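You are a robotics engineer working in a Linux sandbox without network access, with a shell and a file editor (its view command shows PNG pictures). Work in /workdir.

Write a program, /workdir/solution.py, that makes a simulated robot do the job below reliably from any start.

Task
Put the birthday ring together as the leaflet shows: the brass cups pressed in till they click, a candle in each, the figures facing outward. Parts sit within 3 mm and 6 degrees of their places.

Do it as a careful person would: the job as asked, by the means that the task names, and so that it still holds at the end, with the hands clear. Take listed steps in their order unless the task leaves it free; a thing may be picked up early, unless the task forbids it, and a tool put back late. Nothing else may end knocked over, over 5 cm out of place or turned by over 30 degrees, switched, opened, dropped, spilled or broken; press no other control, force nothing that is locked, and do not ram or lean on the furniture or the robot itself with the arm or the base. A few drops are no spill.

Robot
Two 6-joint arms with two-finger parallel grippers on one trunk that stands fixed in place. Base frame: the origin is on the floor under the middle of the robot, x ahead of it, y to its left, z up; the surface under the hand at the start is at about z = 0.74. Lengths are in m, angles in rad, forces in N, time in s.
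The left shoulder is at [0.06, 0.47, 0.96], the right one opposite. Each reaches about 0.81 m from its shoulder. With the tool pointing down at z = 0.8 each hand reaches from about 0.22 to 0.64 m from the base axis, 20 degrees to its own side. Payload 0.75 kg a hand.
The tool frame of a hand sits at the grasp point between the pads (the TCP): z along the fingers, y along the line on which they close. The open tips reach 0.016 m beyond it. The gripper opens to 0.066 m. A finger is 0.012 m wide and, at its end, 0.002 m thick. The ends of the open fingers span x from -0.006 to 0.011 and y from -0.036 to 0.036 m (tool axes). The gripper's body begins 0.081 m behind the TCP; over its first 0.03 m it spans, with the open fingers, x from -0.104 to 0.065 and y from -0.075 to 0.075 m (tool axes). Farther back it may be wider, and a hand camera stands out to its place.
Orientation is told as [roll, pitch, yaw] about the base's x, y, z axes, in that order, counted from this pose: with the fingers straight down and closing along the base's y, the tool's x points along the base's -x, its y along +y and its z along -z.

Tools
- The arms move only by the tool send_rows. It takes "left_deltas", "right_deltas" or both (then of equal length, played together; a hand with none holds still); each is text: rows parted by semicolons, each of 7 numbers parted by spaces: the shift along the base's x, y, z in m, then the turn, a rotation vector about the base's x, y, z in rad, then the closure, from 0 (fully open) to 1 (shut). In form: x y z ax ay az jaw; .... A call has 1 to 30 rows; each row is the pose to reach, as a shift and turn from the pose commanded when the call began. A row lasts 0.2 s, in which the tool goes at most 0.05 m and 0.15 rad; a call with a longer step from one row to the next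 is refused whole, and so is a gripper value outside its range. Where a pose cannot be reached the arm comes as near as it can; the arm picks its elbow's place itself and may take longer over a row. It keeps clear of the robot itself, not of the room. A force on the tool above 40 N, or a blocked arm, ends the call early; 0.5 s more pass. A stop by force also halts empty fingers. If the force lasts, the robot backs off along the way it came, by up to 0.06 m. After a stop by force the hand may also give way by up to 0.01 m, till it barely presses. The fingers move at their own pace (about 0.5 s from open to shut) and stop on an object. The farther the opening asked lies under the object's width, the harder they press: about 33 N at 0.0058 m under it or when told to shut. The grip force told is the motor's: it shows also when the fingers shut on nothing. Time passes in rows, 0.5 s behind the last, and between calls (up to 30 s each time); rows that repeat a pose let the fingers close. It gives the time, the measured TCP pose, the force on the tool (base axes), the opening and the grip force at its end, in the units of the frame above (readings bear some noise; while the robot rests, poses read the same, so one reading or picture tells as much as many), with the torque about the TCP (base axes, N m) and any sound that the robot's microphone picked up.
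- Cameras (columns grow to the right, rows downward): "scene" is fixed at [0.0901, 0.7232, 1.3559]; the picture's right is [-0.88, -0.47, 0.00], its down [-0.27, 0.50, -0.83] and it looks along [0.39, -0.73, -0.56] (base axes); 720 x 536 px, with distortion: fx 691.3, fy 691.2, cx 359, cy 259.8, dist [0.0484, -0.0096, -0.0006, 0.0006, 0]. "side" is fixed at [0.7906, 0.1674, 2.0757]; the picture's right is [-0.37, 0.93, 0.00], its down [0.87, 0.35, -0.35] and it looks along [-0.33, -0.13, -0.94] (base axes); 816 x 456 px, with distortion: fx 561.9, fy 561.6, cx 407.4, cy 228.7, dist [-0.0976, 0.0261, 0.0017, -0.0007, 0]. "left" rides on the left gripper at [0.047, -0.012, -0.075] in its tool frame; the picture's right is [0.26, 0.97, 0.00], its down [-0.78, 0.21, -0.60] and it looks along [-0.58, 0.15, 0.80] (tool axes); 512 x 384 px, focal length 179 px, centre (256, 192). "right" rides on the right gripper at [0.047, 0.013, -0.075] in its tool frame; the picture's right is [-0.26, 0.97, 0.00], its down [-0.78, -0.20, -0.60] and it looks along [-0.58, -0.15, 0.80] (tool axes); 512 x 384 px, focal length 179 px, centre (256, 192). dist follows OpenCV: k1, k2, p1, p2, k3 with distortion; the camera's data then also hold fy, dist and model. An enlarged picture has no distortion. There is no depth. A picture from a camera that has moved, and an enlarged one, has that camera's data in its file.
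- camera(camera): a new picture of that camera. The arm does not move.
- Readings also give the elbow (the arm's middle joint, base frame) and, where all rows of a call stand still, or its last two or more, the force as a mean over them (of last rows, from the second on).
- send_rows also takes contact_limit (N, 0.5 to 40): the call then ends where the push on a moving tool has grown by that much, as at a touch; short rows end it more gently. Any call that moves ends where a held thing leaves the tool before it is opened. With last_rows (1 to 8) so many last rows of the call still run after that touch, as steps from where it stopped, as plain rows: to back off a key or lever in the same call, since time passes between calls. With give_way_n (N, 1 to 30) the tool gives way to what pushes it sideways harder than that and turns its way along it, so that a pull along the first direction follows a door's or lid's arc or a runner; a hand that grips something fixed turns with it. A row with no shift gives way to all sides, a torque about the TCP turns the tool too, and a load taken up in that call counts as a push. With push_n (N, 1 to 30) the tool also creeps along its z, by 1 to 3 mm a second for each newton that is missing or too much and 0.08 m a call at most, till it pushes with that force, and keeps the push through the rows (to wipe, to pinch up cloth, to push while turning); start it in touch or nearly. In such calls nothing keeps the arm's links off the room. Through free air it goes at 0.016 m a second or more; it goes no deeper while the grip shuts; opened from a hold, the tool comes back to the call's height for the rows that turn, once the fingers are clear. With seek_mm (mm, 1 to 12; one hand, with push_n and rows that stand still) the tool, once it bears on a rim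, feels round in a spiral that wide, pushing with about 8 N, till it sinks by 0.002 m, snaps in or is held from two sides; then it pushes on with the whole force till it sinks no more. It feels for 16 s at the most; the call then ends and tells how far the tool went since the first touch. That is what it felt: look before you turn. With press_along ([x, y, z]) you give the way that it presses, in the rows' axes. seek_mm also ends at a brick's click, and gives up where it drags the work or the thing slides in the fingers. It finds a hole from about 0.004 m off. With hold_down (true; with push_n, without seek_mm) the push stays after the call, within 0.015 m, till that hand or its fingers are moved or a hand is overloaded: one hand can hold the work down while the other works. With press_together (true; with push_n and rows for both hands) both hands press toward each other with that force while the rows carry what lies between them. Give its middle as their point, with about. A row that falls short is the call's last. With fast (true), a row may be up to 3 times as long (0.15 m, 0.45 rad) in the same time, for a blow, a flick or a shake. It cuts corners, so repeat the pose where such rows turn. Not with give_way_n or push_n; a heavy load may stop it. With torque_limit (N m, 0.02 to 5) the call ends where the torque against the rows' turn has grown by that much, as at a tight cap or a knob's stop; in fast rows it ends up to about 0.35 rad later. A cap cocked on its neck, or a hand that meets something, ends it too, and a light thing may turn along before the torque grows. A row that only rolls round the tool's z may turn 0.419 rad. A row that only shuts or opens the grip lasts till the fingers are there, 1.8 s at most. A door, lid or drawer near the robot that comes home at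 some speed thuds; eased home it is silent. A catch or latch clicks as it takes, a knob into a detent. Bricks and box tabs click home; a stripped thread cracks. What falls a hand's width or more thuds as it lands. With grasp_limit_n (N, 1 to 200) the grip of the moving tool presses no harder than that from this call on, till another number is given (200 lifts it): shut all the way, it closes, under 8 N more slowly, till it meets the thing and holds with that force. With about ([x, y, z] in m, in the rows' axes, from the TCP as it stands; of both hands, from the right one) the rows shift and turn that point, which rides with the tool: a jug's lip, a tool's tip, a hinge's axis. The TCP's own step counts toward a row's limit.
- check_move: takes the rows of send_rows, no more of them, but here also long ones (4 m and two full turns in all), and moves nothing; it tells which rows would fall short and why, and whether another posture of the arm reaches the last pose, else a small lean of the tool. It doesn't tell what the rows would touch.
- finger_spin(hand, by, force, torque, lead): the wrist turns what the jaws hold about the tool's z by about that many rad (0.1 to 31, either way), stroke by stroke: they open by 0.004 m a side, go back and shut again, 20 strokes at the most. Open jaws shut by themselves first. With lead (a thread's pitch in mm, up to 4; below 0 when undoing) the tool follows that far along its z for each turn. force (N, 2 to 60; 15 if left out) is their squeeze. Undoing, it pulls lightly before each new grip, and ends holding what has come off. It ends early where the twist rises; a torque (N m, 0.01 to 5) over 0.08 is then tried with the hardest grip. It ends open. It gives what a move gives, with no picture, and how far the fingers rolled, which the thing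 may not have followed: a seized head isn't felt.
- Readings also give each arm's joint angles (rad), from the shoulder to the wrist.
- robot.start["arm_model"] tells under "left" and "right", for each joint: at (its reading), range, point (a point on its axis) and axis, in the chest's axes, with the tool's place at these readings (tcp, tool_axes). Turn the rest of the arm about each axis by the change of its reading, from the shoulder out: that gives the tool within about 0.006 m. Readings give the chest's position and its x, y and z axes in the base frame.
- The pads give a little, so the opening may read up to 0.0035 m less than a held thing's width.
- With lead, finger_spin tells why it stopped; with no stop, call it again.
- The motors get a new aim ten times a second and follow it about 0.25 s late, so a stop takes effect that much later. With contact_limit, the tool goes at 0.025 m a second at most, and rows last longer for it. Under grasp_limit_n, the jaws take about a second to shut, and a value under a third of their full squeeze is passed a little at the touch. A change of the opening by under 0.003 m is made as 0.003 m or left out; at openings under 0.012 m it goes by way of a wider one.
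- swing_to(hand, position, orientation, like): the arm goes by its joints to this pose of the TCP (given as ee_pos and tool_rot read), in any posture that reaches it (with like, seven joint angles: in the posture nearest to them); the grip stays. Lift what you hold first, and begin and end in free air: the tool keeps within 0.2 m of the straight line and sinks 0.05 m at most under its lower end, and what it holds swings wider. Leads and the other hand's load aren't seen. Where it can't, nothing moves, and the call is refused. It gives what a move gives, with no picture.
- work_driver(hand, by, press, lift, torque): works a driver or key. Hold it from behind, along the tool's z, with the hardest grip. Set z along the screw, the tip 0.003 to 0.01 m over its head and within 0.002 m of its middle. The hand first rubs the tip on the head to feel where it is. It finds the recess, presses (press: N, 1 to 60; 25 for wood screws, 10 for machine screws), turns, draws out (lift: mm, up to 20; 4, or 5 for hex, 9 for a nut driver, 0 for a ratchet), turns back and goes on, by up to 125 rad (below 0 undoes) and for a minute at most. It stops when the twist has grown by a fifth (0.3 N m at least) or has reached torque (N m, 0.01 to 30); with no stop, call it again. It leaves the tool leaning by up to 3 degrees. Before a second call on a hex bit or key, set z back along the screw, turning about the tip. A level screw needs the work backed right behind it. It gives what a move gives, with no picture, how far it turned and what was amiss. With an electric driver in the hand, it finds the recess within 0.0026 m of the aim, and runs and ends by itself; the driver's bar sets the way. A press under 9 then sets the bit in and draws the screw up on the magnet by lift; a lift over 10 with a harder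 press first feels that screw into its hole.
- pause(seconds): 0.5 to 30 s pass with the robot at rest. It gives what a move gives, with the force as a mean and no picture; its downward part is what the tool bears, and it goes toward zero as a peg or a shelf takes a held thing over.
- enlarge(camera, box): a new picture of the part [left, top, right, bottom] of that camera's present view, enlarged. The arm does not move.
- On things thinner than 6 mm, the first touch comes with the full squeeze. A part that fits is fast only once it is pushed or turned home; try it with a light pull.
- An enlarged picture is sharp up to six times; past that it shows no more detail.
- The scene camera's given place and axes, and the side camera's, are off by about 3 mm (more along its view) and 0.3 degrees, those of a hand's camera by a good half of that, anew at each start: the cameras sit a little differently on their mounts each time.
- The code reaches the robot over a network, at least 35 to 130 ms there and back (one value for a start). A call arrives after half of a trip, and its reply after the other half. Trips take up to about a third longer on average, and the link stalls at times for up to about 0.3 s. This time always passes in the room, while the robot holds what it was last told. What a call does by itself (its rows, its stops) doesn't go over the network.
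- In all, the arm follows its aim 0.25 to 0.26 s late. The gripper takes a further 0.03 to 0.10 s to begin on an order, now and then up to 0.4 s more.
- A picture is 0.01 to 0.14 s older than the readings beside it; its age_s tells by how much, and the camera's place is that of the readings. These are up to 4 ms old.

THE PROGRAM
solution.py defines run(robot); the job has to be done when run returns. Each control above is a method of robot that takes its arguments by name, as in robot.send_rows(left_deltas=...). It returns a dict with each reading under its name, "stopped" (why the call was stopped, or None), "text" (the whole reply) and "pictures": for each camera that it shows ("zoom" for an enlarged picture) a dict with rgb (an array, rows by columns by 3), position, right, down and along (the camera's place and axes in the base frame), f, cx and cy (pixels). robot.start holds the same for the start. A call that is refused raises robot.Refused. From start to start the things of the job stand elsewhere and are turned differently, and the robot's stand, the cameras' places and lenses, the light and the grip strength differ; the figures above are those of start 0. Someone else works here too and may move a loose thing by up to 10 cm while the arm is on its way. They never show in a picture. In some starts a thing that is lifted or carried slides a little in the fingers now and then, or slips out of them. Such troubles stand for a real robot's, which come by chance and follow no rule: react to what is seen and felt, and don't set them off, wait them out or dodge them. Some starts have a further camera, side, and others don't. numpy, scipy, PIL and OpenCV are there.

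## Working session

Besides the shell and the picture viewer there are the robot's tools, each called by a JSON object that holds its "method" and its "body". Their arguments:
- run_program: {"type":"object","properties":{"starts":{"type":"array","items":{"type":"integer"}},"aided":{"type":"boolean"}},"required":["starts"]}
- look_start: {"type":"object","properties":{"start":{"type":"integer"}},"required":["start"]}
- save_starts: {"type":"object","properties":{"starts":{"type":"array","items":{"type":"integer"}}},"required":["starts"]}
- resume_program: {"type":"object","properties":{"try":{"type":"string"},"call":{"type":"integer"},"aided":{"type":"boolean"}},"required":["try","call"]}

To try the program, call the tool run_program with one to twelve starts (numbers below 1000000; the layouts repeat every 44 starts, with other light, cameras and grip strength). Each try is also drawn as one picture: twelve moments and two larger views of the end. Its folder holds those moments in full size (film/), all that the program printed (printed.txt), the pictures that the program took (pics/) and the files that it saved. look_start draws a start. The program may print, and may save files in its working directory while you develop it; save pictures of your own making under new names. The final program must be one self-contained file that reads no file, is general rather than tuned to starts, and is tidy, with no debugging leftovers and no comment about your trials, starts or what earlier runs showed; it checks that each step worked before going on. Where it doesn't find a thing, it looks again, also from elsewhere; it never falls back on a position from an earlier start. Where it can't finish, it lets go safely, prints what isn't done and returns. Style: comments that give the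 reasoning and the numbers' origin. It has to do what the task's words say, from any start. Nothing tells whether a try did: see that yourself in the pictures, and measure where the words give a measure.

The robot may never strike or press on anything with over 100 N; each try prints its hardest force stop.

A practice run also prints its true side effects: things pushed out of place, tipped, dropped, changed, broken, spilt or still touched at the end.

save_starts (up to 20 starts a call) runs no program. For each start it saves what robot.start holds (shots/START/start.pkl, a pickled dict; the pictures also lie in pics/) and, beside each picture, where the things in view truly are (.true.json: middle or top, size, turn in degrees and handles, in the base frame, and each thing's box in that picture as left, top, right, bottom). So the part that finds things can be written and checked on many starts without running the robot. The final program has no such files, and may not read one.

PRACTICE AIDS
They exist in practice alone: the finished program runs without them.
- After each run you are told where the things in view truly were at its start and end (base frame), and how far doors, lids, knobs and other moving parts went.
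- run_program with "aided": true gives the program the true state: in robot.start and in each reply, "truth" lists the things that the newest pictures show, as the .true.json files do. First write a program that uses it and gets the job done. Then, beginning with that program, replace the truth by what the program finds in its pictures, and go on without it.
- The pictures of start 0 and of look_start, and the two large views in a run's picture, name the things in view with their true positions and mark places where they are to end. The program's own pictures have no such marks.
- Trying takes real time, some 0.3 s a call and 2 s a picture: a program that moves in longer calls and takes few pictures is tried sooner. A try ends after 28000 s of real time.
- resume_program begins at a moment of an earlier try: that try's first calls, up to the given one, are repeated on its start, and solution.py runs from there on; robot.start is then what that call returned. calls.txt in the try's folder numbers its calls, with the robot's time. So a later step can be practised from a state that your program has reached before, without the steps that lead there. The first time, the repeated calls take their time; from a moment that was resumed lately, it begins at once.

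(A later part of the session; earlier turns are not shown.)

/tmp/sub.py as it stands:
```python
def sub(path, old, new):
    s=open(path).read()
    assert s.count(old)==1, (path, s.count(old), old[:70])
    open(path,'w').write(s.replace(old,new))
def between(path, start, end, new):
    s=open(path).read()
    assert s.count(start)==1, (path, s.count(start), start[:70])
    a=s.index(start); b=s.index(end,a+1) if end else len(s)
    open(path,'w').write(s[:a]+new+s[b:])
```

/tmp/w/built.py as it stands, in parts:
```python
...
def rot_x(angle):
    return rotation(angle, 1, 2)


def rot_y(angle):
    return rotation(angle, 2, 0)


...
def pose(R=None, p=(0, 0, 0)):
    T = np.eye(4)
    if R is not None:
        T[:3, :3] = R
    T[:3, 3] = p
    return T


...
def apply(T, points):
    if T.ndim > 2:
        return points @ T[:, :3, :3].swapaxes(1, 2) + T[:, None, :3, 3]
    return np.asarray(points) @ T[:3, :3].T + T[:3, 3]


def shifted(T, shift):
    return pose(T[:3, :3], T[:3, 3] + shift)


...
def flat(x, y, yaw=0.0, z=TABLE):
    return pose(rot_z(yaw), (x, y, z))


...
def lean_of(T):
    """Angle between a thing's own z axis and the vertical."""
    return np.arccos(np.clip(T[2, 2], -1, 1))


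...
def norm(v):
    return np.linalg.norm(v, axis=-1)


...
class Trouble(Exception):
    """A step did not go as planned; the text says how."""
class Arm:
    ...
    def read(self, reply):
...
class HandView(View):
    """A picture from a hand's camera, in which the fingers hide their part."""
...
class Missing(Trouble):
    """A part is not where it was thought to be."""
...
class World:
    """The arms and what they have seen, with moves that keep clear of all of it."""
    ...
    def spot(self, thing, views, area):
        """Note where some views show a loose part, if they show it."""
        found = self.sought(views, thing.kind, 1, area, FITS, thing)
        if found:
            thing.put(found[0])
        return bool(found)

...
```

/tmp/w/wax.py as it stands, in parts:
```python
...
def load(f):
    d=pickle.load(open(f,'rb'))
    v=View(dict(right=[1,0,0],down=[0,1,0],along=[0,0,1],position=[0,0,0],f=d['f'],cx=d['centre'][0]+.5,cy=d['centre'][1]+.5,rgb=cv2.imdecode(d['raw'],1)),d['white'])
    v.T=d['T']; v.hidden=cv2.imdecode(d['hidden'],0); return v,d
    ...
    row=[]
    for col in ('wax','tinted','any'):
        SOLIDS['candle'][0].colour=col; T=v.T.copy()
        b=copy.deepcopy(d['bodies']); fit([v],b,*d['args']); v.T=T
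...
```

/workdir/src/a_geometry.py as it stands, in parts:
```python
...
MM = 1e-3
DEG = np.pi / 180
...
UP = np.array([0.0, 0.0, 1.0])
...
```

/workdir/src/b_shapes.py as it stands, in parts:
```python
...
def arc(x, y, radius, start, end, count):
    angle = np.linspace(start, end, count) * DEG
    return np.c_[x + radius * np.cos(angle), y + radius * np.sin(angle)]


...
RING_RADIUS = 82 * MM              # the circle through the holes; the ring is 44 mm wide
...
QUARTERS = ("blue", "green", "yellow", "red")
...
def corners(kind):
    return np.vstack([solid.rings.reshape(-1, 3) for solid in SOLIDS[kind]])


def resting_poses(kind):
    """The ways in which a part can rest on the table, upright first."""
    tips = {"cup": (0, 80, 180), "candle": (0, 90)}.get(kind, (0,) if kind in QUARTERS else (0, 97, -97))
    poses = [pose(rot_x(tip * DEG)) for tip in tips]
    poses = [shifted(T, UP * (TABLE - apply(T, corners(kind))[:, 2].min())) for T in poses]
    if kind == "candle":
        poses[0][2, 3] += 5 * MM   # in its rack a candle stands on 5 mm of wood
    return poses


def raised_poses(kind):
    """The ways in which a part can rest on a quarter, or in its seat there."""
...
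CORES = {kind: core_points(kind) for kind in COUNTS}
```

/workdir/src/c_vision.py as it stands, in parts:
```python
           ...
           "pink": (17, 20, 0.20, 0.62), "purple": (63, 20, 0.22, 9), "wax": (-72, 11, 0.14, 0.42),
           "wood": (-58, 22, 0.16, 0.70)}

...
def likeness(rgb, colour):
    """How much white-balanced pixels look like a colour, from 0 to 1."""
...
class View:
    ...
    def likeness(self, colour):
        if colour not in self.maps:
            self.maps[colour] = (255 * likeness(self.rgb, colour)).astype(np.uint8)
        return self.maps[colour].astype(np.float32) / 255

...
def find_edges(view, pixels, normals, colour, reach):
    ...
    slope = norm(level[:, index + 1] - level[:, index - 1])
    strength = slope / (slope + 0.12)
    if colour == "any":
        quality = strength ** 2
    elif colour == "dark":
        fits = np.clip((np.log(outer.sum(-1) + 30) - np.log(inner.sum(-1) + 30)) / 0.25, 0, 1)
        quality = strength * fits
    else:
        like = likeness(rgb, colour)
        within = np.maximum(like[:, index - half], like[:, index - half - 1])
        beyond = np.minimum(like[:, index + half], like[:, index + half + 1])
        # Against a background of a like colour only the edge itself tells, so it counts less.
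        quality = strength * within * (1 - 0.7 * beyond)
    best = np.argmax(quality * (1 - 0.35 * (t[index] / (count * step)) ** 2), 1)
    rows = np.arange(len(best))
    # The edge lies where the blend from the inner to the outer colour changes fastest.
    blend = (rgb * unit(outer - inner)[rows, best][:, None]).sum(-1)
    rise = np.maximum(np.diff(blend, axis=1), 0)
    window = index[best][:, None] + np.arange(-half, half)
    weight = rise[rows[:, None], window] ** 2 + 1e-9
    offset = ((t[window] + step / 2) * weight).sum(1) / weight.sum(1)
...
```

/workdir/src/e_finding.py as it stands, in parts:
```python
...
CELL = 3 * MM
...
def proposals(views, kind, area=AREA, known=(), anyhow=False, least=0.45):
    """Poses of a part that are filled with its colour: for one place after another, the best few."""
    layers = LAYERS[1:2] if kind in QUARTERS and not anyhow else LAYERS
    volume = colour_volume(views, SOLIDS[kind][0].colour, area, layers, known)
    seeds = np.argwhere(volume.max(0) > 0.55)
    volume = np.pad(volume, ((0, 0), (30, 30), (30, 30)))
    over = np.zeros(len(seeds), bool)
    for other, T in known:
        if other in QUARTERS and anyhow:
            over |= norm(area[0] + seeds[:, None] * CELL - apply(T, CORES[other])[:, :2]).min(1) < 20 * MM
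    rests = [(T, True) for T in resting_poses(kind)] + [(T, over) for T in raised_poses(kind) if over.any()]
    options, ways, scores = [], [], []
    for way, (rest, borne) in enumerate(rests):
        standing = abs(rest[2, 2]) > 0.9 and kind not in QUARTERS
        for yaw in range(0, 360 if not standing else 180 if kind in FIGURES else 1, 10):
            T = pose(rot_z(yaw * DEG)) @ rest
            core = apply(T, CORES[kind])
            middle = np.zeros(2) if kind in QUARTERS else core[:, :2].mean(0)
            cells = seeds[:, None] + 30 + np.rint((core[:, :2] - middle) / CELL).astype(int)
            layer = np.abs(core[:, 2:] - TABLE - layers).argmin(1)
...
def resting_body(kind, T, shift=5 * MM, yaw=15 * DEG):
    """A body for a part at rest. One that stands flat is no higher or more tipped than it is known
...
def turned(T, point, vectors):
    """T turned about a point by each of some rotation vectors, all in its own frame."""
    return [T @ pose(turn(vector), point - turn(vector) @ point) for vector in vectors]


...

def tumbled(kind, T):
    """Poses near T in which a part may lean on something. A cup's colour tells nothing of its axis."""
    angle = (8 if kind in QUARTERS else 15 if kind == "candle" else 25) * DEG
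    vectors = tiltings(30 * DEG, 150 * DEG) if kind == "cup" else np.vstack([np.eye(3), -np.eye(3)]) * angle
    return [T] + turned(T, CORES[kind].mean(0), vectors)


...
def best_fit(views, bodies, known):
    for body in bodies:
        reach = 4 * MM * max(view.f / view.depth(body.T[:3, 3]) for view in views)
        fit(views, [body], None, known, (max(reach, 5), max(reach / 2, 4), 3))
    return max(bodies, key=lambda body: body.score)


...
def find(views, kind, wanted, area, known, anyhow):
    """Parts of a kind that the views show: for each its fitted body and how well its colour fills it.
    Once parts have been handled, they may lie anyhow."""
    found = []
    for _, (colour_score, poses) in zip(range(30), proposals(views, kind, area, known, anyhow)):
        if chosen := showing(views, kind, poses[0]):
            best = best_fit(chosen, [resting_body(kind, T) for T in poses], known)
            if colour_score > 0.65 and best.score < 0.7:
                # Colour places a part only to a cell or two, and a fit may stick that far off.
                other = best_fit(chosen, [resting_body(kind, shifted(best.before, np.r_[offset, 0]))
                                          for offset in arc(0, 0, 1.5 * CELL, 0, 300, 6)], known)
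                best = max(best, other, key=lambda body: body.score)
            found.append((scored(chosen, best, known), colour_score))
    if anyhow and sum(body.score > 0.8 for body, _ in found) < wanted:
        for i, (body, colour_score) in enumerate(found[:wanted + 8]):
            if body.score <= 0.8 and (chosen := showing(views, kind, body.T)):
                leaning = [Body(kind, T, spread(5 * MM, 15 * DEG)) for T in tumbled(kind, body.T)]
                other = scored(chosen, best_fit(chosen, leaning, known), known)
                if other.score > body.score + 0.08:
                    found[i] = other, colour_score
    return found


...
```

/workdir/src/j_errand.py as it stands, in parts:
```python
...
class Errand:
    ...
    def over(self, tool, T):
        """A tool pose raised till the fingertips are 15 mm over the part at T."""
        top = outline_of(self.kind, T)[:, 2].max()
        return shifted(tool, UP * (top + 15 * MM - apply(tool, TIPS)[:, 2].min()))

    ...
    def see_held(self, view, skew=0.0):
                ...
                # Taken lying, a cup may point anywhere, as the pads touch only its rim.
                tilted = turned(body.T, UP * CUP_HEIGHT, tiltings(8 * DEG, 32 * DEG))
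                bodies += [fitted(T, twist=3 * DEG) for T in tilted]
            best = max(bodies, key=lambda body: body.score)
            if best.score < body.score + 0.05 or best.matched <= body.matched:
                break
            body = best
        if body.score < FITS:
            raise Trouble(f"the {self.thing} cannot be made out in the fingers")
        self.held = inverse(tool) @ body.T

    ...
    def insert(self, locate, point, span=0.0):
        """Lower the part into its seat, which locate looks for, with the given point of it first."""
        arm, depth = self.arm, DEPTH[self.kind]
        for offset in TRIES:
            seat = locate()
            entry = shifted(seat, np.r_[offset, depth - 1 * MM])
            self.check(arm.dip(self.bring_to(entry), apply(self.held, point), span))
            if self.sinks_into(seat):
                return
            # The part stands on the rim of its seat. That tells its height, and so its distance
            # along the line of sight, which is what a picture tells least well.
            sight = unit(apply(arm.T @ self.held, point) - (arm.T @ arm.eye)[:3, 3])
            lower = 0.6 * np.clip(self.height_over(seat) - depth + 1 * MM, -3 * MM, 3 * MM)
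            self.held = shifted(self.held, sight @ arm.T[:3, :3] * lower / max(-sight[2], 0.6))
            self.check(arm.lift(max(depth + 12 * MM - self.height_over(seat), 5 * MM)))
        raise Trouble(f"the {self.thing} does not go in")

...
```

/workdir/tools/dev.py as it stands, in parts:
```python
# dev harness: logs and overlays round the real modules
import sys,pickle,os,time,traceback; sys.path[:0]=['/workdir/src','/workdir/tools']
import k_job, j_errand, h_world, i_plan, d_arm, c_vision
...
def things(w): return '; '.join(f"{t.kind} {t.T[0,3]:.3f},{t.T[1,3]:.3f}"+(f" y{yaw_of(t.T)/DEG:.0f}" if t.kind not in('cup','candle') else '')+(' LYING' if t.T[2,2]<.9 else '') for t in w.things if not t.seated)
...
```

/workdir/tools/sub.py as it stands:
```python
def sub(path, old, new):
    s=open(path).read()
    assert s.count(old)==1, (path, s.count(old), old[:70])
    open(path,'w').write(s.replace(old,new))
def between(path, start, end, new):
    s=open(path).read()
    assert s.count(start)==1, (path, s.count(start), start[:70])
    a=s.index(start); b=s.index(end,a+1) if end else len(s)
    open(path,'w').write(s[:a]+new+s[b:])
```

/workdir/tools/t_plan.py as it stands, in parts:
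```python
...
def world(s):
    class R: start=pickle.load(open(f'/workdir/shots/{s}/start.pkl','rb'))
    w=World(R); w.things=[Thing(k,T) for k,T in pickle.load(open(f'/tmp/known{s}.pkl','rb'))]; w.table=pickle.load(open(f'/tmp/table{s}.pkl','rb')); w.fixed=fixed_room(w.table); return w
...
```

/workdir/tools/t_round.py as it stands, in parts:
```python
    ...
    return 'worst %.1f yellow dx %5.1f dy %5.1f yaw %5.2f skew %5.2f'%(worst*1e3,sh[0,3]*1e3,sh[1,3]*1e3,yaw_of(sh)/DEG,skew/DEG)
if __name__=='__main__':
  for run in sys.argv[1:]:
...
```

```bash
cd /workdir && python3 - <<'E'
import sys; sys.path[:0]=['tools']
from sub import sub,between
p='src/c_vision.py'
sub(p,'''           "wood": (-58, 22, 0.16, 0.70)}''','''           "tinted wax": (-62, 45, 0.10, 0.90), "wood": (-58, 22, 0.16, 0.70)}''')
sub(p,'''        like = likeness(rgb, colour)
        within = np.maximum(like[:, index - half], like[:, index - half - 1])
''','''        like = likeness(rgb, colour)
        # Pale wax takes on the colour of a quarter that is near it.
        own = np.maximum(like, 0.6 * likeness(rgb, "tinted wax")) if colour == "wax" else like
        within = np.maximum(own[:, index - half], own[:, index - half - 1])
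''')
E
sed -i "s/^COLOURS\['tinted'\].*/W=COLOURS['tinted wax']/; s/for col in ('wax','tinted','any'):/for col in ('wax','new'):/; s/SOLIDS\['candle'\]\[0\].colour=col;/COLOURS['tinted wax']=W if col=='new' else COLOURS['wax'];/" /tmp/w/wax.py; python3 /tmp/w/wax.py; cat tools/t_find.py | head -40; ls /tmp/cal*.pkl
```

```text
057_start33/v082.pkl  R  0.00 d0.0 (0.00 d8.0)  0.03 d0.2 (0.11 d8.0)
057_start12/v074.pkl  R  0.74 d0.0 (0.26 d7.8)  0.64 d0.1 (0.29 d8.7)
057_start2/v093.pkl  H  0.46 d0.0 (0.14 d8.5)  0.96 d0.2 (0.26 d8.5)
043_start29/v088.pkl  H  0.48 d0.0 (0.05 d8.0)  0.97 d0.2 (0.31 d8.0)
057_start2/v101.pkl  H  0.51 d0.0 (0.18 d8.5)  0.96 d0.1 (0.23 d8.4)
057_start2/v104.pkl  H  0.53 d0.0 (0.23 d7.4)  0.95 d0.6 (0.29 d6.4)
057_start2/v099.pkl  H  0.50 d0.0 (0.16 d8.1)  0.96 d0.3 (0.26 d6.4)
057_start2/v102.pkl  H  0.47 d0.0 (0.13 d8.3)  0.93 d0.1 (0.09 d7.7)
054_start4/v088.pkl  H  0.54 d0.0 (0.09 d7.9)  0.97 d0.1 (0.40 d5.6)
057_start2/v095.pkl  H  0.57 d0.0 (0.13 d8.2)  0.97 d0.1 (0.23 d8.0)
057_start2/v105.pkl  H  0.56 d0.0 (0.20 d7.7)  0.96 d0.4 (0.30 d6.3)
057_start33/v096.pkl  H  0.56 d0.0 (0.18 d5.1)  0.65 d1.9 (0.18 d5.1)
057_start2/v098.pkl  H  0.56 d0.0 (0.18 d8.0)  0.95 d0.3 (0.21 d7.3)
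043_start29/v093.pkl  H  0.55 d0.0 (0.04 d7.6)  0.96 d0.6 (0.34 d6.6)
057_start9/v076.pkl  R  0.57 d0.0 (0.85 d3.5)  0.58 d0.0 (0.84 d4.3)
042_start21/v087.pkl  H  0.59 d0.0 (0.18 d7.2)  0.99 d0.4 (0.41 d7.1)
054_start4/v093.pkl  H  0.56 d0.0 (0.15 d7.0)  0.97 d0.1 (0.40 d6.5)
057_start12/v078.pkl  H  0.61 d0.0 (0.27 d8.2)  0.61 d0.0 (0.35 d7.5)
057_start12/v083.pkl  H  0.65 d0.0 (0.30 d8.7)  0.66 d0.3 (0.33 d8.7)
054_start0/v083.pkl  H  0.64 d0.0 (0.19 d6.8)  1.00 d0.1 (0.42 d6.9)
056_start278/v078.pkl  H  0.56 d0.0 (0.14 d8.3)  1.00 d0.3 (0.22 d8.6)
057_start9/v097.pkl  H  0.59 d0.0 (0.23 d7.3)  0.64 d0.0 (0.26 d9.0)
056_start271/v091.pkl  H  0.63 d0.0 (0.33 d5.9)  0.94 d0.4 (0.51 d5.8)
057_start9/v094.pkl  H  0.66 d0.0 (0.17 d6.4)  0.68 d0.1 (0.16 d6.4)
054_start14/v118.pkl  H  0.62 d0.0 (0.25 d7.5)  1.00 d0.1 (0.57 d6.9)
057_start12/v090.pkl  H  0.71 d0.0 (0.08 d9.2)  0.71 d0.0 (0.32 d8.9)
042_start24/v090.pkl  H  0.67 d0.0 (0.21 d6.8)  1.00 d0.0 (0.54 d8.3)
054_start0/v105.pkl  H  0.72 d0.0 (0.19 d6.4)  0.97 d0.4 (0.42 d8.1)
054_start14/v103.pkl  H  0.74 d0.0 (0.05 d8.1)  1.00 d0.1 (0.25 d8.0)
057_start5/v084.pkl  R  0.67 d0.0 (0.68 d4.2)  0.80 d0.2 (0.79 d3.8)
056_start277/v079.pkl  H  0.67 d0.0 (0.16 d7.9)  1.00 d0.0 (0.32 d7.9)
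057_start12/v112.pkl  H  0.67 d0.0 (0.18 d6.5)  0.98 d1.2 (0.47 d4.9)
056_start288/v088.pkl  H  0.76 d0.0 (0.34 d5.5)  0.97 d0.1 (0.53 d7.3)
057_start12/v073.pkl  H  0.71 d0.0 (0.62 d2.8)  0.72 d0.0 (0.47 d5.7)
057_start12/v077.pkl  R  0.70 d0.0 (0.70 d4.2)  0.68 d0.0 (0.79 d4.2)
057_start5/v085.pkl  H  0.73 d0.0 (0.24 d7.1)  0.77 d0.0 (0.24 d7.2)
057_start12/v091.pkl  R  0.74 d0.0 (0.85 d4.2)  0.74 d0.0 (0.85 d4.2)
057_start5/v087.pkl  H  0.74 d0.0 (0.38 d5.7)  0.74 d0.0 (0.50 d5.8)
043_start28/v093.pkl  H  0.75 d0.0 (0.19 d6.2)  0.97 d0.2 (0.35 d8.8)
043_start32/v083.pkl  H  0.77 d0.0 (0.43 d3.4)  0.93 d0.1 (0.45 d8.8)
056_start307/v108.pkl  H  0.74 d0.0 (0.15 d6.1)  0.98 d0.7 (0.49 d4.7)
057_start9/v093.pkl  R  0.82 d0.0 (0.72 d2.9)  0.80 d0.6 (0.79 d2.9)
042_start23/v102.pkl  H  0.75 d0.0 (0.08 d6.8)  0.98 d0.2 (0.44 d5.8)
056_start277/v099.pkl  H  0.76 d0.0 (0.54 d4.2)  0.95 d0.0 (0.44 d7.3)
043_start30/v077.pkl  H  0.81 d0.0 (0.32 d6.3)  0.99 d0.1 (0.54 d5.9)
043_start31/v082.pkl  H  0.75 d0.0 (0.58 d3.0)  1.00 d0.2 (0.59 d7.3)
057_start9/v082.pkl  H  0.84 d0.0 (0.33 d7.6)  0.97 d0.0 (0.36 d7.5)
056_start282/v081.pkl  H  0.88 d0.0 (0.12 d8.0)  0.95 d0.0 (0.17 d8.4)
043_start33/v074.pkl  H  0.87 d0.0 (0.38 d6.6)  0.92 d0.1 (0.58 d7.5)
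042_start19/v088.pkl  H  0.93 d0.0 (0.71 d5.2)  0.92 d0.0 (0.64 d10.6)
043_start33/v071.pkl  H  0.95 d0.0 (0.37 d5.9)  0.99 d0.0 (0.47 d6.9)
057_start9/v100.pkl  H  0.92 d0.0 (0.10 d7.3)  0.94 d0.1 (0.43 d5.4)
056_start282/v078.pkl  H  0.95 d0.0 (0.36 d4.6)  0.97 d0.0 (0.36 d4.6)
043_start30/v065.pkl  H  0.92 d0.0 (0.17 d6.7)  0.97 d0.0 (0.66 d4.5)
056_start301/v079.pkl  H  0.96 d0.0 (0.35 d5.6)  0.96 d0.0 (0.55 d7.5)
042_start22/v079.pkl  H  0.97 d0.0 (0.18 d7.5)  0.97 d0.0 (0.34 d7.2)
043_start29/v080.pkl  R  0.97 d0.0 (0.96 d1.7)  0.97 d0.0 (0.69 d3.5)
054_start4/v065.pkl  R  0.97 d0.0 (0.97 d1.5)  0.98 d0.0 (0.98 d1.5)
056_start306/v099.pkl  R  0.99 d0.0 (0.76 d3.2)  0.99 d0.0 (0.61 d4.3)
042_start23/v080.pkl  H  0.96 d0.0 (0.34 d9.0)  0.96 d0.0 (0.62 d5.9)
054_start13/v076.pkl  R  0.98 d0.0 (0.83 d2.4)  0.98 d0.1 (0.96 d2.1)
056_start280/v092.pkl  R  0.98 d0.0 (0.98 d3.0)  0.98 d0.0 (0.99 d3.0)
057_start9/v084.pkl  R  0.98 d0.0 (0.81 d2.4)  0.98 d0.0 (0.86 d2.3)
043_start32/v081.pkl  H  1.00 d0.0 (0.17 d7.1)  1.00 d0.0 (0.50 d6.9)
056_start282/v091.pkl  H  0.98 d0.0 (0.72 d3.2)  0.98 d0.1 (0.65 d5.9)
042_start24/v067.pkl  H  0.92 d0.0 (0.14 d7.2)  1.00 d0.0 (0.28 d7.2)
054_start13/v086.pkl  R  1.00 d0.0 (1.00 d3.7)  1.00 d0.0 (1.00 d3.6)
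056_start282/v080.pkl  R  1.00 d0.0 (0.12 d9.4)  1.00 d0.0 (0.51 d7.8)
from t_survey import *
np.set_printoptions(precision=1)
ims=[]
for s in map(int,sys.argv[1:]):
    arms,V,known,TB=loadcal(s); t=time.time(); print('START',s,end=' ')
    for k in ('five','heart','flower','cup','candle'):
        F=find(V,k,known=known); o=[]
        for b in F[:COUNTS[k]+1]:
            d=min(((norm(T[:2,3]-b.T[:2,3]),wrap(2*(yaw_of(T)-yaw_of(b.T)))/2) for kk,T in TB if kk==k))
            o.append(f"[{b.colour_score*100:.0f} {b.score*100:.0f} "+(f"d{d[0]*1000:.0f}"+(f" y{d[1]/DEG:.0f}" if k in FIGURES else '') if d[0]<.01 else f"@{b.T[0,3]:.2f},{b.T[1,3]:.2f}")+(' L' if b.T[2,2]<.9 else '')+"]")
        print(' ',k,len(F),*o,end='\n' if k in('flower','cup','candle') else ''); known+=[(k,b.T) for b in F[:COUNTS[k]]]
    print('  time',round(time.time()-t,1))
    for v in showing(V,'candle',known[-1][1],2):
        u=v.project(known[-1][1][:3,3]+UP*.04).astype(int); u=np.clip(u,[130,90],v.size-[130,90])*3; ims.append(overlay(v,known[-5:],3)[u[1]-270:u[1]+270,u[0]-390:u[0]+390])
mont(ims[:4],'/tmp/a.png',2,600)
/tmp/cal0.pkl
/tmp/cal1.pkl
/tmp/cal10.pkl
/tmp/cal18.pkl
/tmp/cal24.pkl
/tmp/cal29.pkl
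/tmp/cal37.pkl
/tmp/cal41.pkl
/tmp/cal7.pkl
/tmp/cal8.pkl
```

```bash
cd /workdir; python3 - <<'E'
import glob,re
out=[]
for f in sorted(glob.glob('/workdir/runs/04*/log.txt')+glob.glob('/workdir/runs/05[346]*/log.txt')):
    L=open(f).read().split('\n')
    for i,l in enumerate(L):
        if l.startswith('   fit'):
            j=i
            while L[j+1].strip().startswith('refit'): j+=1
            sc=re.findall(r'(\w+) ([\d.]+)/(\d+) ',L[j]); w=min(sc,key=lambda x:float(x[1]))
            if float(w[1])<.7 and w[0]!='candle' and not (w[0]=='five' and (L[j+1].startswith('   fit') and 'five' in L[j+1] and L[i-1].startswith('STEP') or L[j+1].startswith('  pick ') )):
                out.append((w[0],w[1],w[2],f.split('/')[3],re.search(r'o\d+',L[j])[0],len(sc),L[j+1].strip()[:60]))
for o in sorted(out): print(*o)
E
```

```text
blue 0.00 0 042_start24 o17 2 fit o18 blue 0.96/167 [ -1.2   0.1   0.    0.    0.  -13. ] 
blue 0.00 0 043_start34 o28 1 PRINT Looking again, since the blue quarter is not where it 
blue 0.00 0 056_start288 o17 2 fit o18 blue 0.92/172 [ 0.2 -0.2 -0.   0.   0.1 -4.5] green 
blue 0.00 202 053_start7 o74 1 PRINT Looking again, since the blue quarter is not where it 
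blue 0.00 74 053_start7 o96 1 PRINT Looking again, since the blue quarter is not where it 
blue 0.00 83 053_start7 o104 1 PRINT Looking again, since the blue quarter is not where it 
blue 0.00 83 053_start7 o92 1 PRINT Looking again, since the blue quarter is not where it 
blue 0.00 89 053_start7 o88 1 PRINT Looking again, since the blue quarter is not where it 
blue 0.01 82 053_start7 o100 1 PRINT Looking again, since the blue quarter is not where it 
blue 0.01 83 053_start7 o108 1 PRINT Looking again, since the blue quarter is not where it 
blue 0.01 85 053_start7 o112 1 PRINT Looking again, since the blue quarter is not where it 
blue 0.01 85 053_start7 o79 1 PRINT Looking again, since the blue quarter is not where it 
blue 0.02 82 053_start7 o83 1 PRINT Looking again, since the blue quarter is not where it 
blue 0.31 67 044_start41 o81 2 fit o82 blue 0.84/228 [-1.7  0.2  0.  -0.1  0.1  1.9] candle
blue 0.33 4 044_start39 o23 1 PRINT Looking again, since the blue quarter is not where it 
blue 0.42 5 043_start32 o14 2 fit o15 blue 0.94/172 [ 0.2  0.6 -0.   0.1  0.1 -2.4] green 
blue 0.52 161 042_start19 o38 2 fit o39 blue 0.78/196 [-0.3 -0.1 -0.  -0.   0.1 -4.5] cup 0.
blue 0.62 222 042_start19 o17 1 fit o18 green 0.96/265 [-0.3  0.8 -3.2 64.4 62.1 -3.1]
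blue 0.67 248 042_start19 o42 1 dip 5 calls [-0.9  1.1 -2.5  5.3 -0.  -2.5] F [-4.4, 6.2, 4.
blue 0.68 224 044_start40 o12 1 picked w 45.0 held off [ -1.7  -0.2  -0.6   1.1  -6.  -13.7]
cup 0.00 130 056_start274 o42 1 PRINT Looking again, since the cup is not where it was.
cup 0.00 133 053_start14 o42 1 PRINT Looking again, since the cup is not where it was.
cup 0.00 134 054_start4 o42 1 PRINT Looking again, since the cup is not where it was.
cup 0.00 171 043_start31 o25 1 PRINT Looking again, since the cup is not where it was.
cup 0.00 172 043_start30 o41 1 PRINT Looking again, since the cup is not where it was.
cup 0.00 172 044_start35 o57 1 PRINT Looking again, since the cup is not where it was.
cup 0.00 172 056_start307 o73 1 PRINT Looking again, since the cup is not where it was.
cup 0.03 174 043_start26 o45 1 PRINT Looking again, since the cup is not where it was.
cup 0.06 171 043_start29 o32 1 PRINT Looking again, since the cup is not where it was.
cup 0.10 126 054_start14 o90 1 PRINT Looking again, since the cup is not where it was.
cup 0.26 110 054_start14 o86 2 fit o87 red 0.94/89 [-0.3  1.1 -0.  -0.1 -0.   4.5] cup 0.25
cup 0.32 114 054_start14 o88 2 PRINT Looking again, since the cup does not sit right.
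cup 0.33 164 054_start14 o13 1 PRINT Looking again, since the cup is not where it was.
cup 0.35 175 054_start14 o94 1 PRINT Looking again, since the cup is not where it was.
cup 0.37 132 054_start14 o98 1 PRINT Looking again, since the cup is not where it was.
cup 0.38 176 054_start14 o93 1 PRINT Looking again, since the cup is not where it was.
cup 0.40 121 054_start14 o85 2 fit o86 red 0.96/193 [-0.1  1.2 -0.  -0.  -0.   2.7] cup 0.2
cup 0.40 176 054_start14 o96 1 PRINT Looking again, since the cup is not where it was.
cup 0.47 173 054_start14 o92 1 PRINT Looking again, since the cup is not where it was.
cup 0.68 157 054_start14 o77 1 fit o78 cup 0.63/113 [ 0.2 -0.3 -0.6 -0.8 -0.5 -1.7]
five 0.00 0 054_start0 o143 2 fit o144 yellow 0.82/222 [ 0.2  1.1 -0.   0.  -0.   9.9] fiv
five 0.00 0 054_start0 o144 2 fit o145 yellow 0.71/143 [-0.1  0.1  0.   0.   0.   5.4] fiv
five 0.00 0 054_start0 o145 2 fit o146 yellow 0.92/192 [ 0.3  0.  -0.   0.   0.   6.9] fiv
five 0.00 0 054_start13 o129 2 fit o130 blue 0.97/68 [-0.2 -0.1  0.   0.1 -0.   0.1] flower
five 0.00 0 054_start13 o132 2 fit o133 yellow 0.88/175 [ 0.  -0.2 -0.  -0.  -0.1 -6.9] fiv
five 0.00 0 054_start13 o134 2 fit o135 yellow 0.73/123 [-0.8 -0.3  0.   0.  -0.  -2.1] fiv
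five 0.00 0 054_start14 o157 2 fit o158 blue 0.98/125 [ 0.3  0.   0.   0.1  0.  -0.7] flowe
five 0.00 0 054_start14 o160 2 fit o161 yellow 0.93/230 [ 0.2 -0.3 -0.  -0.  -0.   0.6] fiv
five 0.00 0 054_start14 o162 2 fit o163 yellow 0.78/154 [ 0.4 -0.3 -0.   0.   0.  -2.3] fiv
five 0.00 17 054_start0 o148 2 PRINT Looking again, since the five is not to be seen in its
five 0.00 19 054_start0 o140 2 fit o141 blue 0.97/136 [-0.6  0.7  0.   0.   0.  -0.1] flowe
five 0.00 20 054_start14 o161 2 fit o162 yellow 0.73/93 [ 0.3 -0.5 -0.  -0.  -0.  -0.8] five
five 0.00 22 054_start13 o136 2 PRINT Looking again, since the five is not to be seen in its
five 0.00 24 054_start13 o135 2 fit o136 yellow 0.76/131 [-0.3  0.2  0.   0.   0.  -2.4] fiv
five 0.00 4 054_start13 o133 2 fit o134 yellow 0.73/92 [ 0.3  0.3 -0.   0.  -0.   0.7] five
five 0.17 23 054_start14 o164 2 fit o165 yellow 0.76/101 [ 0.  -0.5 -0.   0.   0.   1.6] fiv
five 0.36 14 054_start0 o147 2 fit o148 yellow 0.88/175 [ 0.5 -0.3 -0.  -0.  -0.2  4.3] fiv
five 0.38 160 054_start14 o172 1 fit o173 five 0.75/134 [-3.2  0.7 -0.  -0.1  0.  21.5]
five 0.48 130 043_start27 o107 1 fit o108 five 0.57/129 [ -0.7  -2.   -0.    0.1  -0.1 -21.4]
five 0.48 144 042_start20 o84 1 fit o85 five 0.64/147 [ 0.7  2.9 -0.  -0.   0.   3.5]
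five 0.49 154 043_start27 o106 1 fit o107 five 0.48/130 [-0.1 -1.3 -0.  -0.2 -0.2  5.1]
five 0.50 145 054_start13 o139 1 fit o140 yellow 1.00/219 [ 0.3  0.4 -0.  -0.  -0.  -6.8] fiv
five 0.54 177 054_start13 o95 1 fit o96 five 0.62/178 [ -2.5   1.4  -0.   -0.   -0.1 -22.4]
five 0.57 129 043_start27 o108 1 fit o109 five 0.64/127 [-0.6 -2.3 -0.   0.  -0.2 -0.1]
five 0.57 95 043_start27 o2 1 picked w 11.3 held off [-0.9 -0.1 -0.3  0.8 12.  -0.4]
five 0.59 132 054_start14 o176 1 fit o177 yellow 1.00/200 [ 1.4 -0.3 -0.   0.  -0.   3. ] fiv
five 0.59 133 042_start18 o115 1 fit o116 five 0.43/130 [-0.9  2.5 -0.  -0.1  0.  -1.4]
five 0.62 127 043_start26 o100 1 fit o101 five 0.83/126 [ 1.2  1.3 -0.   0.   0.2 -4. ]
five 0.62 139 042_start23 o105 1 fit o106 five 0.86/133 [-2.  -2.5 -0.   0.1 -0.3 -4.4]
five 0.62 178 054_start13 o96 1 fit o97 five 0.50/183 [ -2.    0.7  -0.    0.2  -0.3 -25.4]
five 0.63 158 043_start30 o83 1 fit o84 five 0.73/157 [-1.1 -1.2 -0.   0.1 -0.  -6.4]
five 0.64 127 043_start27 o109 1 fit o110 five 0.71/131 [ -0.3  -2.5  -0.    0.1  -0.1 -14.9]
five 0.65 129 054_start14 o175 1 fit o176 five 0.59/132 [-2.4  0.9 -0.  -0.1 -0.   7.7]
five 0.65 153 042_start20 o91 1 fit o92 five 0.73/129 [ 0.5 -1.9 -0.   0.1  0.1  4.1]
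five 0.66 133 054_start14 o174 1 fit o175 five 0.65/129 [-2.   0.8 -0.  -0.1  0.   7.8]
five 0.67 136 043_start33 o91 1 fit o92 five 0.79/130 [ 1.6 -1.5 -0.  -0.2  0.2 13.6]
five 0.68 132 056_start277 o107 1 fit o108 five 0.62/136 [  1.9  -2.6  -0.    0.2   0.2 -12.2]
five 0.69 125 043_start29 o97 1 fit o98 five 0.87/125 [ -0.   -2.3  -0.    0.5  -0.1 -30.5]
five 0.69 144 043_start26 o98 1 fit o99 five 0.74/144 [-2.   0.3 -0.   0.3 -0.1 -2.1]
five 0.69 154 042_start25 o82 1 fit o83 five 0.77/151 [-1.5 -1.2 -0.   0.3 -0.1 -0.4]
five 0.69 175 056_start277 o106 1 fit o107 five 0.68/132 [  1.8  -2.1  -0.   -0.1   0.1 -60.2]
green 0.00 26 053_start7 o120 1 PRINT Looking again, since the green quarter is not where it
green 0.00 85 053_start7 o129 1 PRINT Looking again, since the green quarter is not where it
green 0.00 87 053_start7 o116 1 PRINT Looking again, since the green quarter is not where it
green 0.00 89 053_start7 o124 1 PRINT Looking again, since the green quarter is not where it
green 0.10 325 056_start301 o14 1 PRINT Looking again, since the green quarter is not where it
red 0.02 318 042_start22 o23 1 PRINT Looking again, since the red quarter is not where it w
red 0.05 310 043_start28 o27 1 PRINT Looking again, since the red quarter is not where it w
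red 0.08 325 053_start13 o28 1 PRINT Looking again, since the red quarter is not where it w
red 0.61 218 054_start4 o129 4 END RING worst 3.0 yellow dx   1.2 dy   1.7 yaw  0.08 skew -
yellow 0.04 318 043_start33 o14 1 PRINT Looking again, since the yellow quarter is not where i
yellow 0.25 97 054_start14 o167 2 PRINT Looking again, since the five is not to be seen in its
```

```bash
cd /workdir && python3 - <<'E'
import sys; sys.path[:0]=['tools']
from sub import sub,between
p='src/e_finding.py'
sub(p,'''            over |= norm(area[0] + seeds[:, None] * CELL - apply(T, CORES[other])[:, :2]).min(1) < 20 * MM
    rests = [(T, True) for T in resting_poses(kind)] + [(T, over) for T in raised_poses(kind) if over.any()]
''','''            gaps = norm(area[0] + seeds[:, None] * CELL - apply(T, CORES[other])[:, :2]).min(1)
            over |= gaps < (70 if kind in QUARTERS else 20) * MM
    rests = [(T, True) for T in resting_poses(kind, anyhow)] + [(T, over) for T in raised_poses(kind) if over.any()]
''')
sub(p,'''                # Colour places a part only to a cell or two, and a fit may stick that far off.
                other = best_fit(chosen, [resting_body(kind, shifted(best.before, np.r_[offset, 0]))
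                                          for offset in arc(0, 0, 1.5 * CELL, 0, 300, 6)], known)
''','''                other = best_fit(chosen, [resting_body(kind, T) for T in nearby(kind, best.before)], known)
''')
sub(p,'''def tumbled(kind, T):''','''def nearby(kind, T):
    """Poses round T at which to start anew. Colour places a part only to a cell or two, and a
    quarter still less well along its arc; a fit may stick that far off."""
    along = np.outer([-20, -10, 10, 20] if kind in QUARTERS else [], UP) * DEG
    return ([shifted(T, np.r_[offset, 0]) for offset in arc(0, 0, 1.5 * CELL, 0, 300, 6)]
            + turned(T, np.array([0, -RING_RADIUS, 0]), along))


def tumbled(kind, T):''')
p='src/b_shapes.py'
sub(p,'''def resting_poses(kind):
    """The ways in which a part can rest on the table, upright first."""''','''def resting_poses(kind, on_edge=False):
    """The ways in which a part can rest on the table, upright first; the angles are those at which
    its hull lies flat. A figure that has fallen may also rest on its edge."""''')
sub(p,'''    poses = [pose(rot_x(tip * DEG)) for tip in tips]
''','''    edges = {"five": (90, -90), "flower": (67,), "heart": (70,)}.get(kind, ()) if on_edge else ()
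    poses = [pose(rot_x(tip * DEG)) for tip in tips] + [pose(rot_y(tip * DEG)) for tip in edges]
''')
p='src/j_errand.py'
sub(p,'''raise Trouble(f"the {self.thing} cannot be made out in the fingers")''','''raise Missing(self.thing, "cannot be made out in the fingers")''')
s=open(p).read(); s=s.replace('''raise Trouble(f"the {self.thing} does not go in")''','''raise Missing(self.thing, "does not go in")'''); open(p,'w').write(s)
E
cat > tools/t_spot.py <<'E'
# re-run World.spot on the views kept by drop tests
import sys,glob,pickle,time; sys.path[:0]=['/workdir/src','/workdir/tools']
from k_job import *
from multiprocessing import Pool
def unpack(job,keep):
    views=[]
    for name,q,width,f,c,png in keep:
        a=job.world.arms[name=='left']; a.q,a.width=q,width
        views.append(HandView(a,dict(right=[1,0,0],down=[0,1,0],along=[0,0,1],position=[0,0,0],f=f,cx=c[0]+.5,cy=c[1]+.5,rgb=cv2.imdecode(png,1))))
    return views
def one(f):
    keep,i,area,ts=pickle.load(open(f,'rb')); job=pickle.load(open(f.replace('/sv','/s'),'rb')); w=job.world; th=w.things[i]; t=time.process_time()
    ok=w.spot(th,unpack(job,keep),area); c=apply(th.T,corners(th.kind)); l=corners(th.kind); m=apply(th.T,(l.min(0)+l.max(0))/2)
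    x=min(ts,key=lambda x:norm(x['centre']-m)) if ts else None
    d=x and (x['centre']-m)*1000
    return '%s %-6s %d %s'%(f[14:],th.kind,len(keep),ok)+(' d %4.1f dz %4.1f tilt %3.0f/%3.0f  %.0fs'%(norm(d[:2]),d[2],lean_of(th.T)/DEG,x['tilt'],time.process_time()-t) if x else '')
if __name__=='__main__':
    cv2.setNumThreads(1)
    with Pool(4) as p:
        for l in p.map(one,sorted(f for a in sys.argv[1:] for f in glob.glob(f'/workdir/runs/{a}*/sv*.pkl'))): print(l)
E
OMP_NUM_THREADS=1 python3 tools/t_spot.py 057
```

```text
057_start12/sv144.pkl green  3 True d  4.5 dz  0.4 tilt   0/  0  1s
057_start12/sv195.pkl yellow 3 True d  4.2 dz  0.4 tilt   0/  0  1s
057_start12/sv243.pkl red    3 True d  3.4 dz -0.0 tilt   0/  0  2s
057_start12/sv490.pkl candle 3 True d  2.7 dz 12.5 tilt   0/  0  1s
057_start12/sv554.pkl candle 3 True d  5.7 dz  2.2 tilt  94/ 90  3s
057_start12/sv607.pkl candle 3 True d  5.2 dz  1.3 tilt   1/  0  2s
057_start12/sv715.pkl five   3 True d  3.2 dz  1.2 tilt 111/115  2s
057_start12/sv857.pkl flower 3 True d  3.9 dz  1.7 tilt  99/ 97  1s
057_start12/sv922.pkl heart  3 True d  4.0 dz -0.0 tilt   0/  0  1s
057_start2/sv181.pkl green  3 True d  2.1 dz  2.7 tilt  13/ 13  3s
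057_start2/sv245.pkl yellow 3 True d  3.2 dz  0.2 tilt   0/  0  1s
057_start2/sv272.pkl yellow 3 True d  3.1 dz  0.4 tilt   0/  0  1s
057_start2/sv330.pkl red    3 True d  3.3 dz  0.6 tilt  10/ 14  3s
057_start2/sv448.pkl cup    3 True d  3.3 dz  1.8 tilt  82/ 82  4s
057_start2/sv601.pkl candle 3 True d  2.6 dz  1.9 tilt   1/  0  0s
057_start20/sv125.pkl green  3 True d  6.4 dz  0.4 tilt   0/  0  1s
057_start20/sv178.pkl yellow 3 True d  5.4 dz  0.3 tilt   0/  0  2s
057_start20/sv228.pkl red    3 True d  6.2 dz  0.4 tilt   0/  0  2s
057_start20/sv240.pkl red    6 True d  6.4 dz  0.4 tilt   0/  0  2s
057_start33/sv1031.pkl five   3 True d  4.7 dz  0.5 tilt  98/ 96  2s
057_start33/sv1139.pkl flower 3 True d  4.5 dz  2.8 tilt  97/ 97  1s
057_start33/sv1247.pkl heart  3 True d  3.7 dz  2.3 tilt  99/ 99  1s
057_start33/sv1273.pkl heart  3 True d  5.5 dz  1.9 tilt  99/ 99  1s
057_start33/sv131.pkl green  3 True d  5.0 dz  0.2 tilt   0/  0  1s
057_start33/sv180.pkl yellow 3 True d  5.7 dz  0.2 tilt   0/  0  1s
057_start33/sv232.pkl red    3 True d  5.4 dz  0.0 tilt  24/ 29  4s
057_start33/sv609.pkl candle 3 True d  5.4 dz  2.2 tilt   1/  0  1s
057_start33/sv658.pkl candle 3 True d  4.9 dz  2.2 tilt  91/ 90  1s
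057_start33/sv700.pkl candle 3 False d 231.9 dz -21.0 tilt  14/ 90  3s
057_start33/sv713.pkl candle 6 False d 231.9 dz -21.0 tilt  14/ 90  2s
057_start33/sv803.pkl candle 3 True d  4.6 dz  0.0 tilt   0/  0  2s
057_start5/sv1256.pkl heart  3 True d  7.7 dz  1.2 tilt  71/ 69  1s
057_start5/sv1270.pkl heart  6 True d  7.7 dz  0.4 tilt  69/ 69  1s
057_start5/sv146.pkl green  3 True d  9.8 dz  0.3 tilt   0/  0  1s
057_start5/sv194.pkl yellow 3 True d  8.5 dz -0.4 tilt  15/ 15  4s
057_start5/sv243.pkl red    3 True d  8.8 dz  0.2 tilt   0/  0  1s
057_start5/sv255.pkl red    6 True d  8.8 dz  0.3 tilt   0/  0  2s
057_start5/sv552.pkl candle 3 True d  8.7 dz  1.8 tilt   0/  0  1s
057_start5/sv601.pkl candle 3 True d  9.6 dz  0.2 tilt  91/ 90  2s
057_start5/sv653.pkl candle 3 True d 12.1 dz  1.7 tilt  72/105  4s
057_start5/sv804.pkl five   3 True d  8.7 dz  0.0 tilt   0/  0  1s
057_start5/sv862.pkl flower 3 True d  8.1 dz -0.4 tilt   0/  0  1s
057_start5/sv917.pkl heart  3 True d  7.0 dz -0.1 tilt  70/ 69  1s
057_start5/sv930.pkl heart  6 True d  7.8 dz  1.1 tilt  71/ 69  1s
057_start9/sv157.pkl green  3 True d  2.6 dz  0.3 tilt   0/  0  1s
057_start9/sv203.pkl yellow 3 True d  2.7 dz  1.3 tilt  14/ 14  3s
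057_start9/sv258.pkl red    3 True d  2.5 dz  7.0 tilt   8/ 13  2s
057_start9/sv491.pkl candle 3 True d  2.8 dz -5.1 tilt   0/  0  1s
057_start9/sv547.pkl candle 3 True d  2.6 dz  0.0 tilt   0/  0  1s
057_start9/sv607.pkl candle 3 True d  2.9 dz 12.9 tilt   0/  1  1s
057_start9/sv714.pkl five   3 True d  1.2 dz -1.8 tilt  95/ 96  1s
057_start9/sv814.pkl flower 3 True d  8.7 dz  1.9 tilt  95/ 97  2s
057_start9/sv967.pkl heart  3 True d  3.7 dz  0.0 tilt   0/  0  1s
```

```bash
cd /workdir; cat tools/t_leaf.py; sed -n 1,60p src/f_table.py; ls shots/5 shots/5/pics; ls runs/056_start277/pics | head -8; python3 -c "
import json;d=json.load(open('/workdir/shots/5/pics/000_scene.true.json'));t=d['things'] if isinstance(d,dict) else d
print(d.keys() if isinstance(d,dict) else '');print([x for x in t if 'leaf' in x['name']],[x['name'] for x in t])"
```

```text
from t_survey import *
from scipy.optimize import minimize
np.set_printoptions(precision=3)
def plane(x,y,yaw,lean): return pose(rot_z(yaw)@rot_y(lean)@np.array([[0,0,-1],[-1,0,0],[0,1,0.]]),(x,y,TABLE))
def rectify(v,T,u0,u1,h,res):
    u,w=np.meshgrid(np.arange(u0,u1,res),np.arange(h,0,-res)); return seen_at(v,apply(T,np.stack([u,w,0*u],-1)),v.rgb,v.hidden)
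ims=[]
for s in (0,10,18,37):
    arms,V,known,TB=loadcal(s); W=[V[i] for i in(8,17,3,5,14,7,16)]
    def cost(p,res=.003):
        R=[rectify(v,plane(p[0],0,p[1],p[2]),-.15,.15,.2,res) for v in W]; G=[]
        for im,w in R: g=np.log(im+10); g=g-cv2.GaussianBlur(g,(0,0),4); G.append(g*(w>0)[...,None])
        S=sum(G); return -((S**2).sum()-sum((g**2).sum() for g in G))/sum((g**2).sum() for g in G)
    p=min(([x,0,l] for x in np.arange(.55,.75,.008) for l in(.3,.4,.5)),key=lambda p:cost(p,.006))
    o=minimize(cost,p,method='Nelder-Mead',options=dict(initial_simplex=p+np.vstack([np.zeros(3),np.diag([.005,.03,.04])]),xatol=5e-4,fatol=1e-3)); p=o.x; print(s,p,o.fun)
    R=[rectify(v,plane(p[0],0,p[1],p[2]),-.36,.36,.34,.001) for v in W]
    im=sum(i*(w**2)[...,None] for i,w in R)/(sum(w**2 for i,w in R)[...,None]+1e-9); im=np.clip(im,0,255).astype(np.uint8)
    for u in range(10,720,50): im[::4,u]=(255,0,0); cv2.putText(im,str(u-360),(u+1,10),0,.35,(255,0,255))
    for w in range(40,340,50): im[w,::4]=(255,0,0)
    ims.append(im)
mont(ims,'/tmp/a.png',2,720)
from e_finding import *


# ---------------------------------------------------------------- what else is on the table

LEAFLET_SIZE = np.array([420, 305]) * MM     # A3 on a stand that leans back by 30 degrees
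LEAFLET_AXES = rot_y(30 * DEG) @ np.array([[0, 0, -1], [-1, 0, 0], [0, 1, 0.0]])
# Patches of plain colour in its drawings: mm right of its middle and up from the table.
LEAFLET_SPOTS = {"blue": [(-178, 222), (-153, 232), (-130, 230), (88, 76), (101, 78)],
                 "green": [(-81, 228), (-74, 208), (71, 48), (76, 35), (-135, 45)],
                 "yellow": [(45, 206), (75, 211), (88, 25), (112, 28), (-100, 23)],
                 "red": [(175, 240), (181, 222), (124, 58), (118, 70), (-70, 52)]}


def find_leaflet(views):
    """The leaflet's pose (x right, y up its face, z out of it), or None if no view shows it."""
    def match(places):
        score = 0.0
        for colour, spots in LEAFLET_SPOTS.items():
            x, y, z = (np.array(spots) * MM @ LEAFLET_AXES[:, :2].T).T
            c, s = np.cos(places[:, 2:]), np.sin(places[:, 2:])
            points = np.stack([places[:, :1] + c * x - s * y, places[:, 1:2] + s * x + c * y,
                               TABLE + z + 0 * c], -1)
            seen = [seen_at(view, points, view.likeness(colour), view.hidden) for view in views]
            score += (sum(like * weight for like, weight in seen)
                      / (sum(weight for _, weight in seen) + 0.02)).mean(1)
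        return score / len(LEAFLET_SPOTS)

    place, span = np.array([0.65, 0.0, 0.0]), np.array([0.15, 0.3, 12 * DEG])
    for steps in (np.array([8 * MM, 8 * MM, 4 * DEG]), np.array([2 * MM, 2 * MM, 0.7 * DEG])):
        axes = [np.arange(-reach, reach + step / 2, step) for reach, step in zip(span, steps)]
        places = place + np.stack(np.meshgrid(*axes), -1).reshape(-1, 3)
        score = match(places)
        place, span = places[score > 0.95 * score.max()].mean(0), 1.5 * steps
    return flat(*place) @ pose(LEAFLET_AXES) if score.max() > 0.4 else None


def bareness(view):
    """How much each pixel looks like the bare table: pale, and not much darker than in a shadow."""
    light = view.rgb.mean(2)
    pale = np.clip((0.20 - np.hypot(*chroma(view.rgb))) / 0.08, 0, 1)
    usual = np.percentile(light[(pale > 0.5) & (view.hidden == 0)], 70) if pale.any() else 255
    return (pale * np.clip((light / usual - 0.22) / 0.1, 0, 1)).astype(np.float32)


class Table:
    """Where the table top is bare, and how high the racks and other people's things stand on it."""

    def __init__(self, views, parts):
        self.leaflet = find_leaflet(views)
        points = grid_points(AREA, TABLE + LAYERS[0])
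        self.cells = points[..., :2]
        total, weights, clear = 0.01, 0.01, []
        for view in views:
            known = np.zeros_like(view.hidden)
            for kind, T in parts:
                known |= cv2.dilate(view.draw(SOLIDS[kind], T), np.ones((7, 7), np.uint8))
            bare = bareness(view)
            clear.append(cv2.erode(np.max([bare, view.likeness("wood"), known], 0), np.ones((5, 5))))
            bare, weight = seen_at(view, points, bare, view.hidden | known)
shots/5:
pics
start.pkl

shots/5/pics:
000_left.json
000_left.png
000_left.true.json
000_right.json
000_right.png
000_right.true.json
000_scene.json
000_scene.png
000_scene.true.json
000_side.json
000_side.png
000_side.true.json
000_left.json
000_left.png
000_right.json
000_right.png
000_scene.json
000_scene.png
000_side.json
000_side.png
dict_keys(['time_s', 'things'])
[] ['ring quarter', 'ring quarter', 'ring quarter', 'ring quarter', 'birthday candle', 'birthday candle', 'birthday candle', 'birthday candle', 'birthday candle', 'heart figure', 'flower figure', 'five figure', 'brass candle cup', 'brass candle cup', 'brass candle cup', 'brass candle cup']
```

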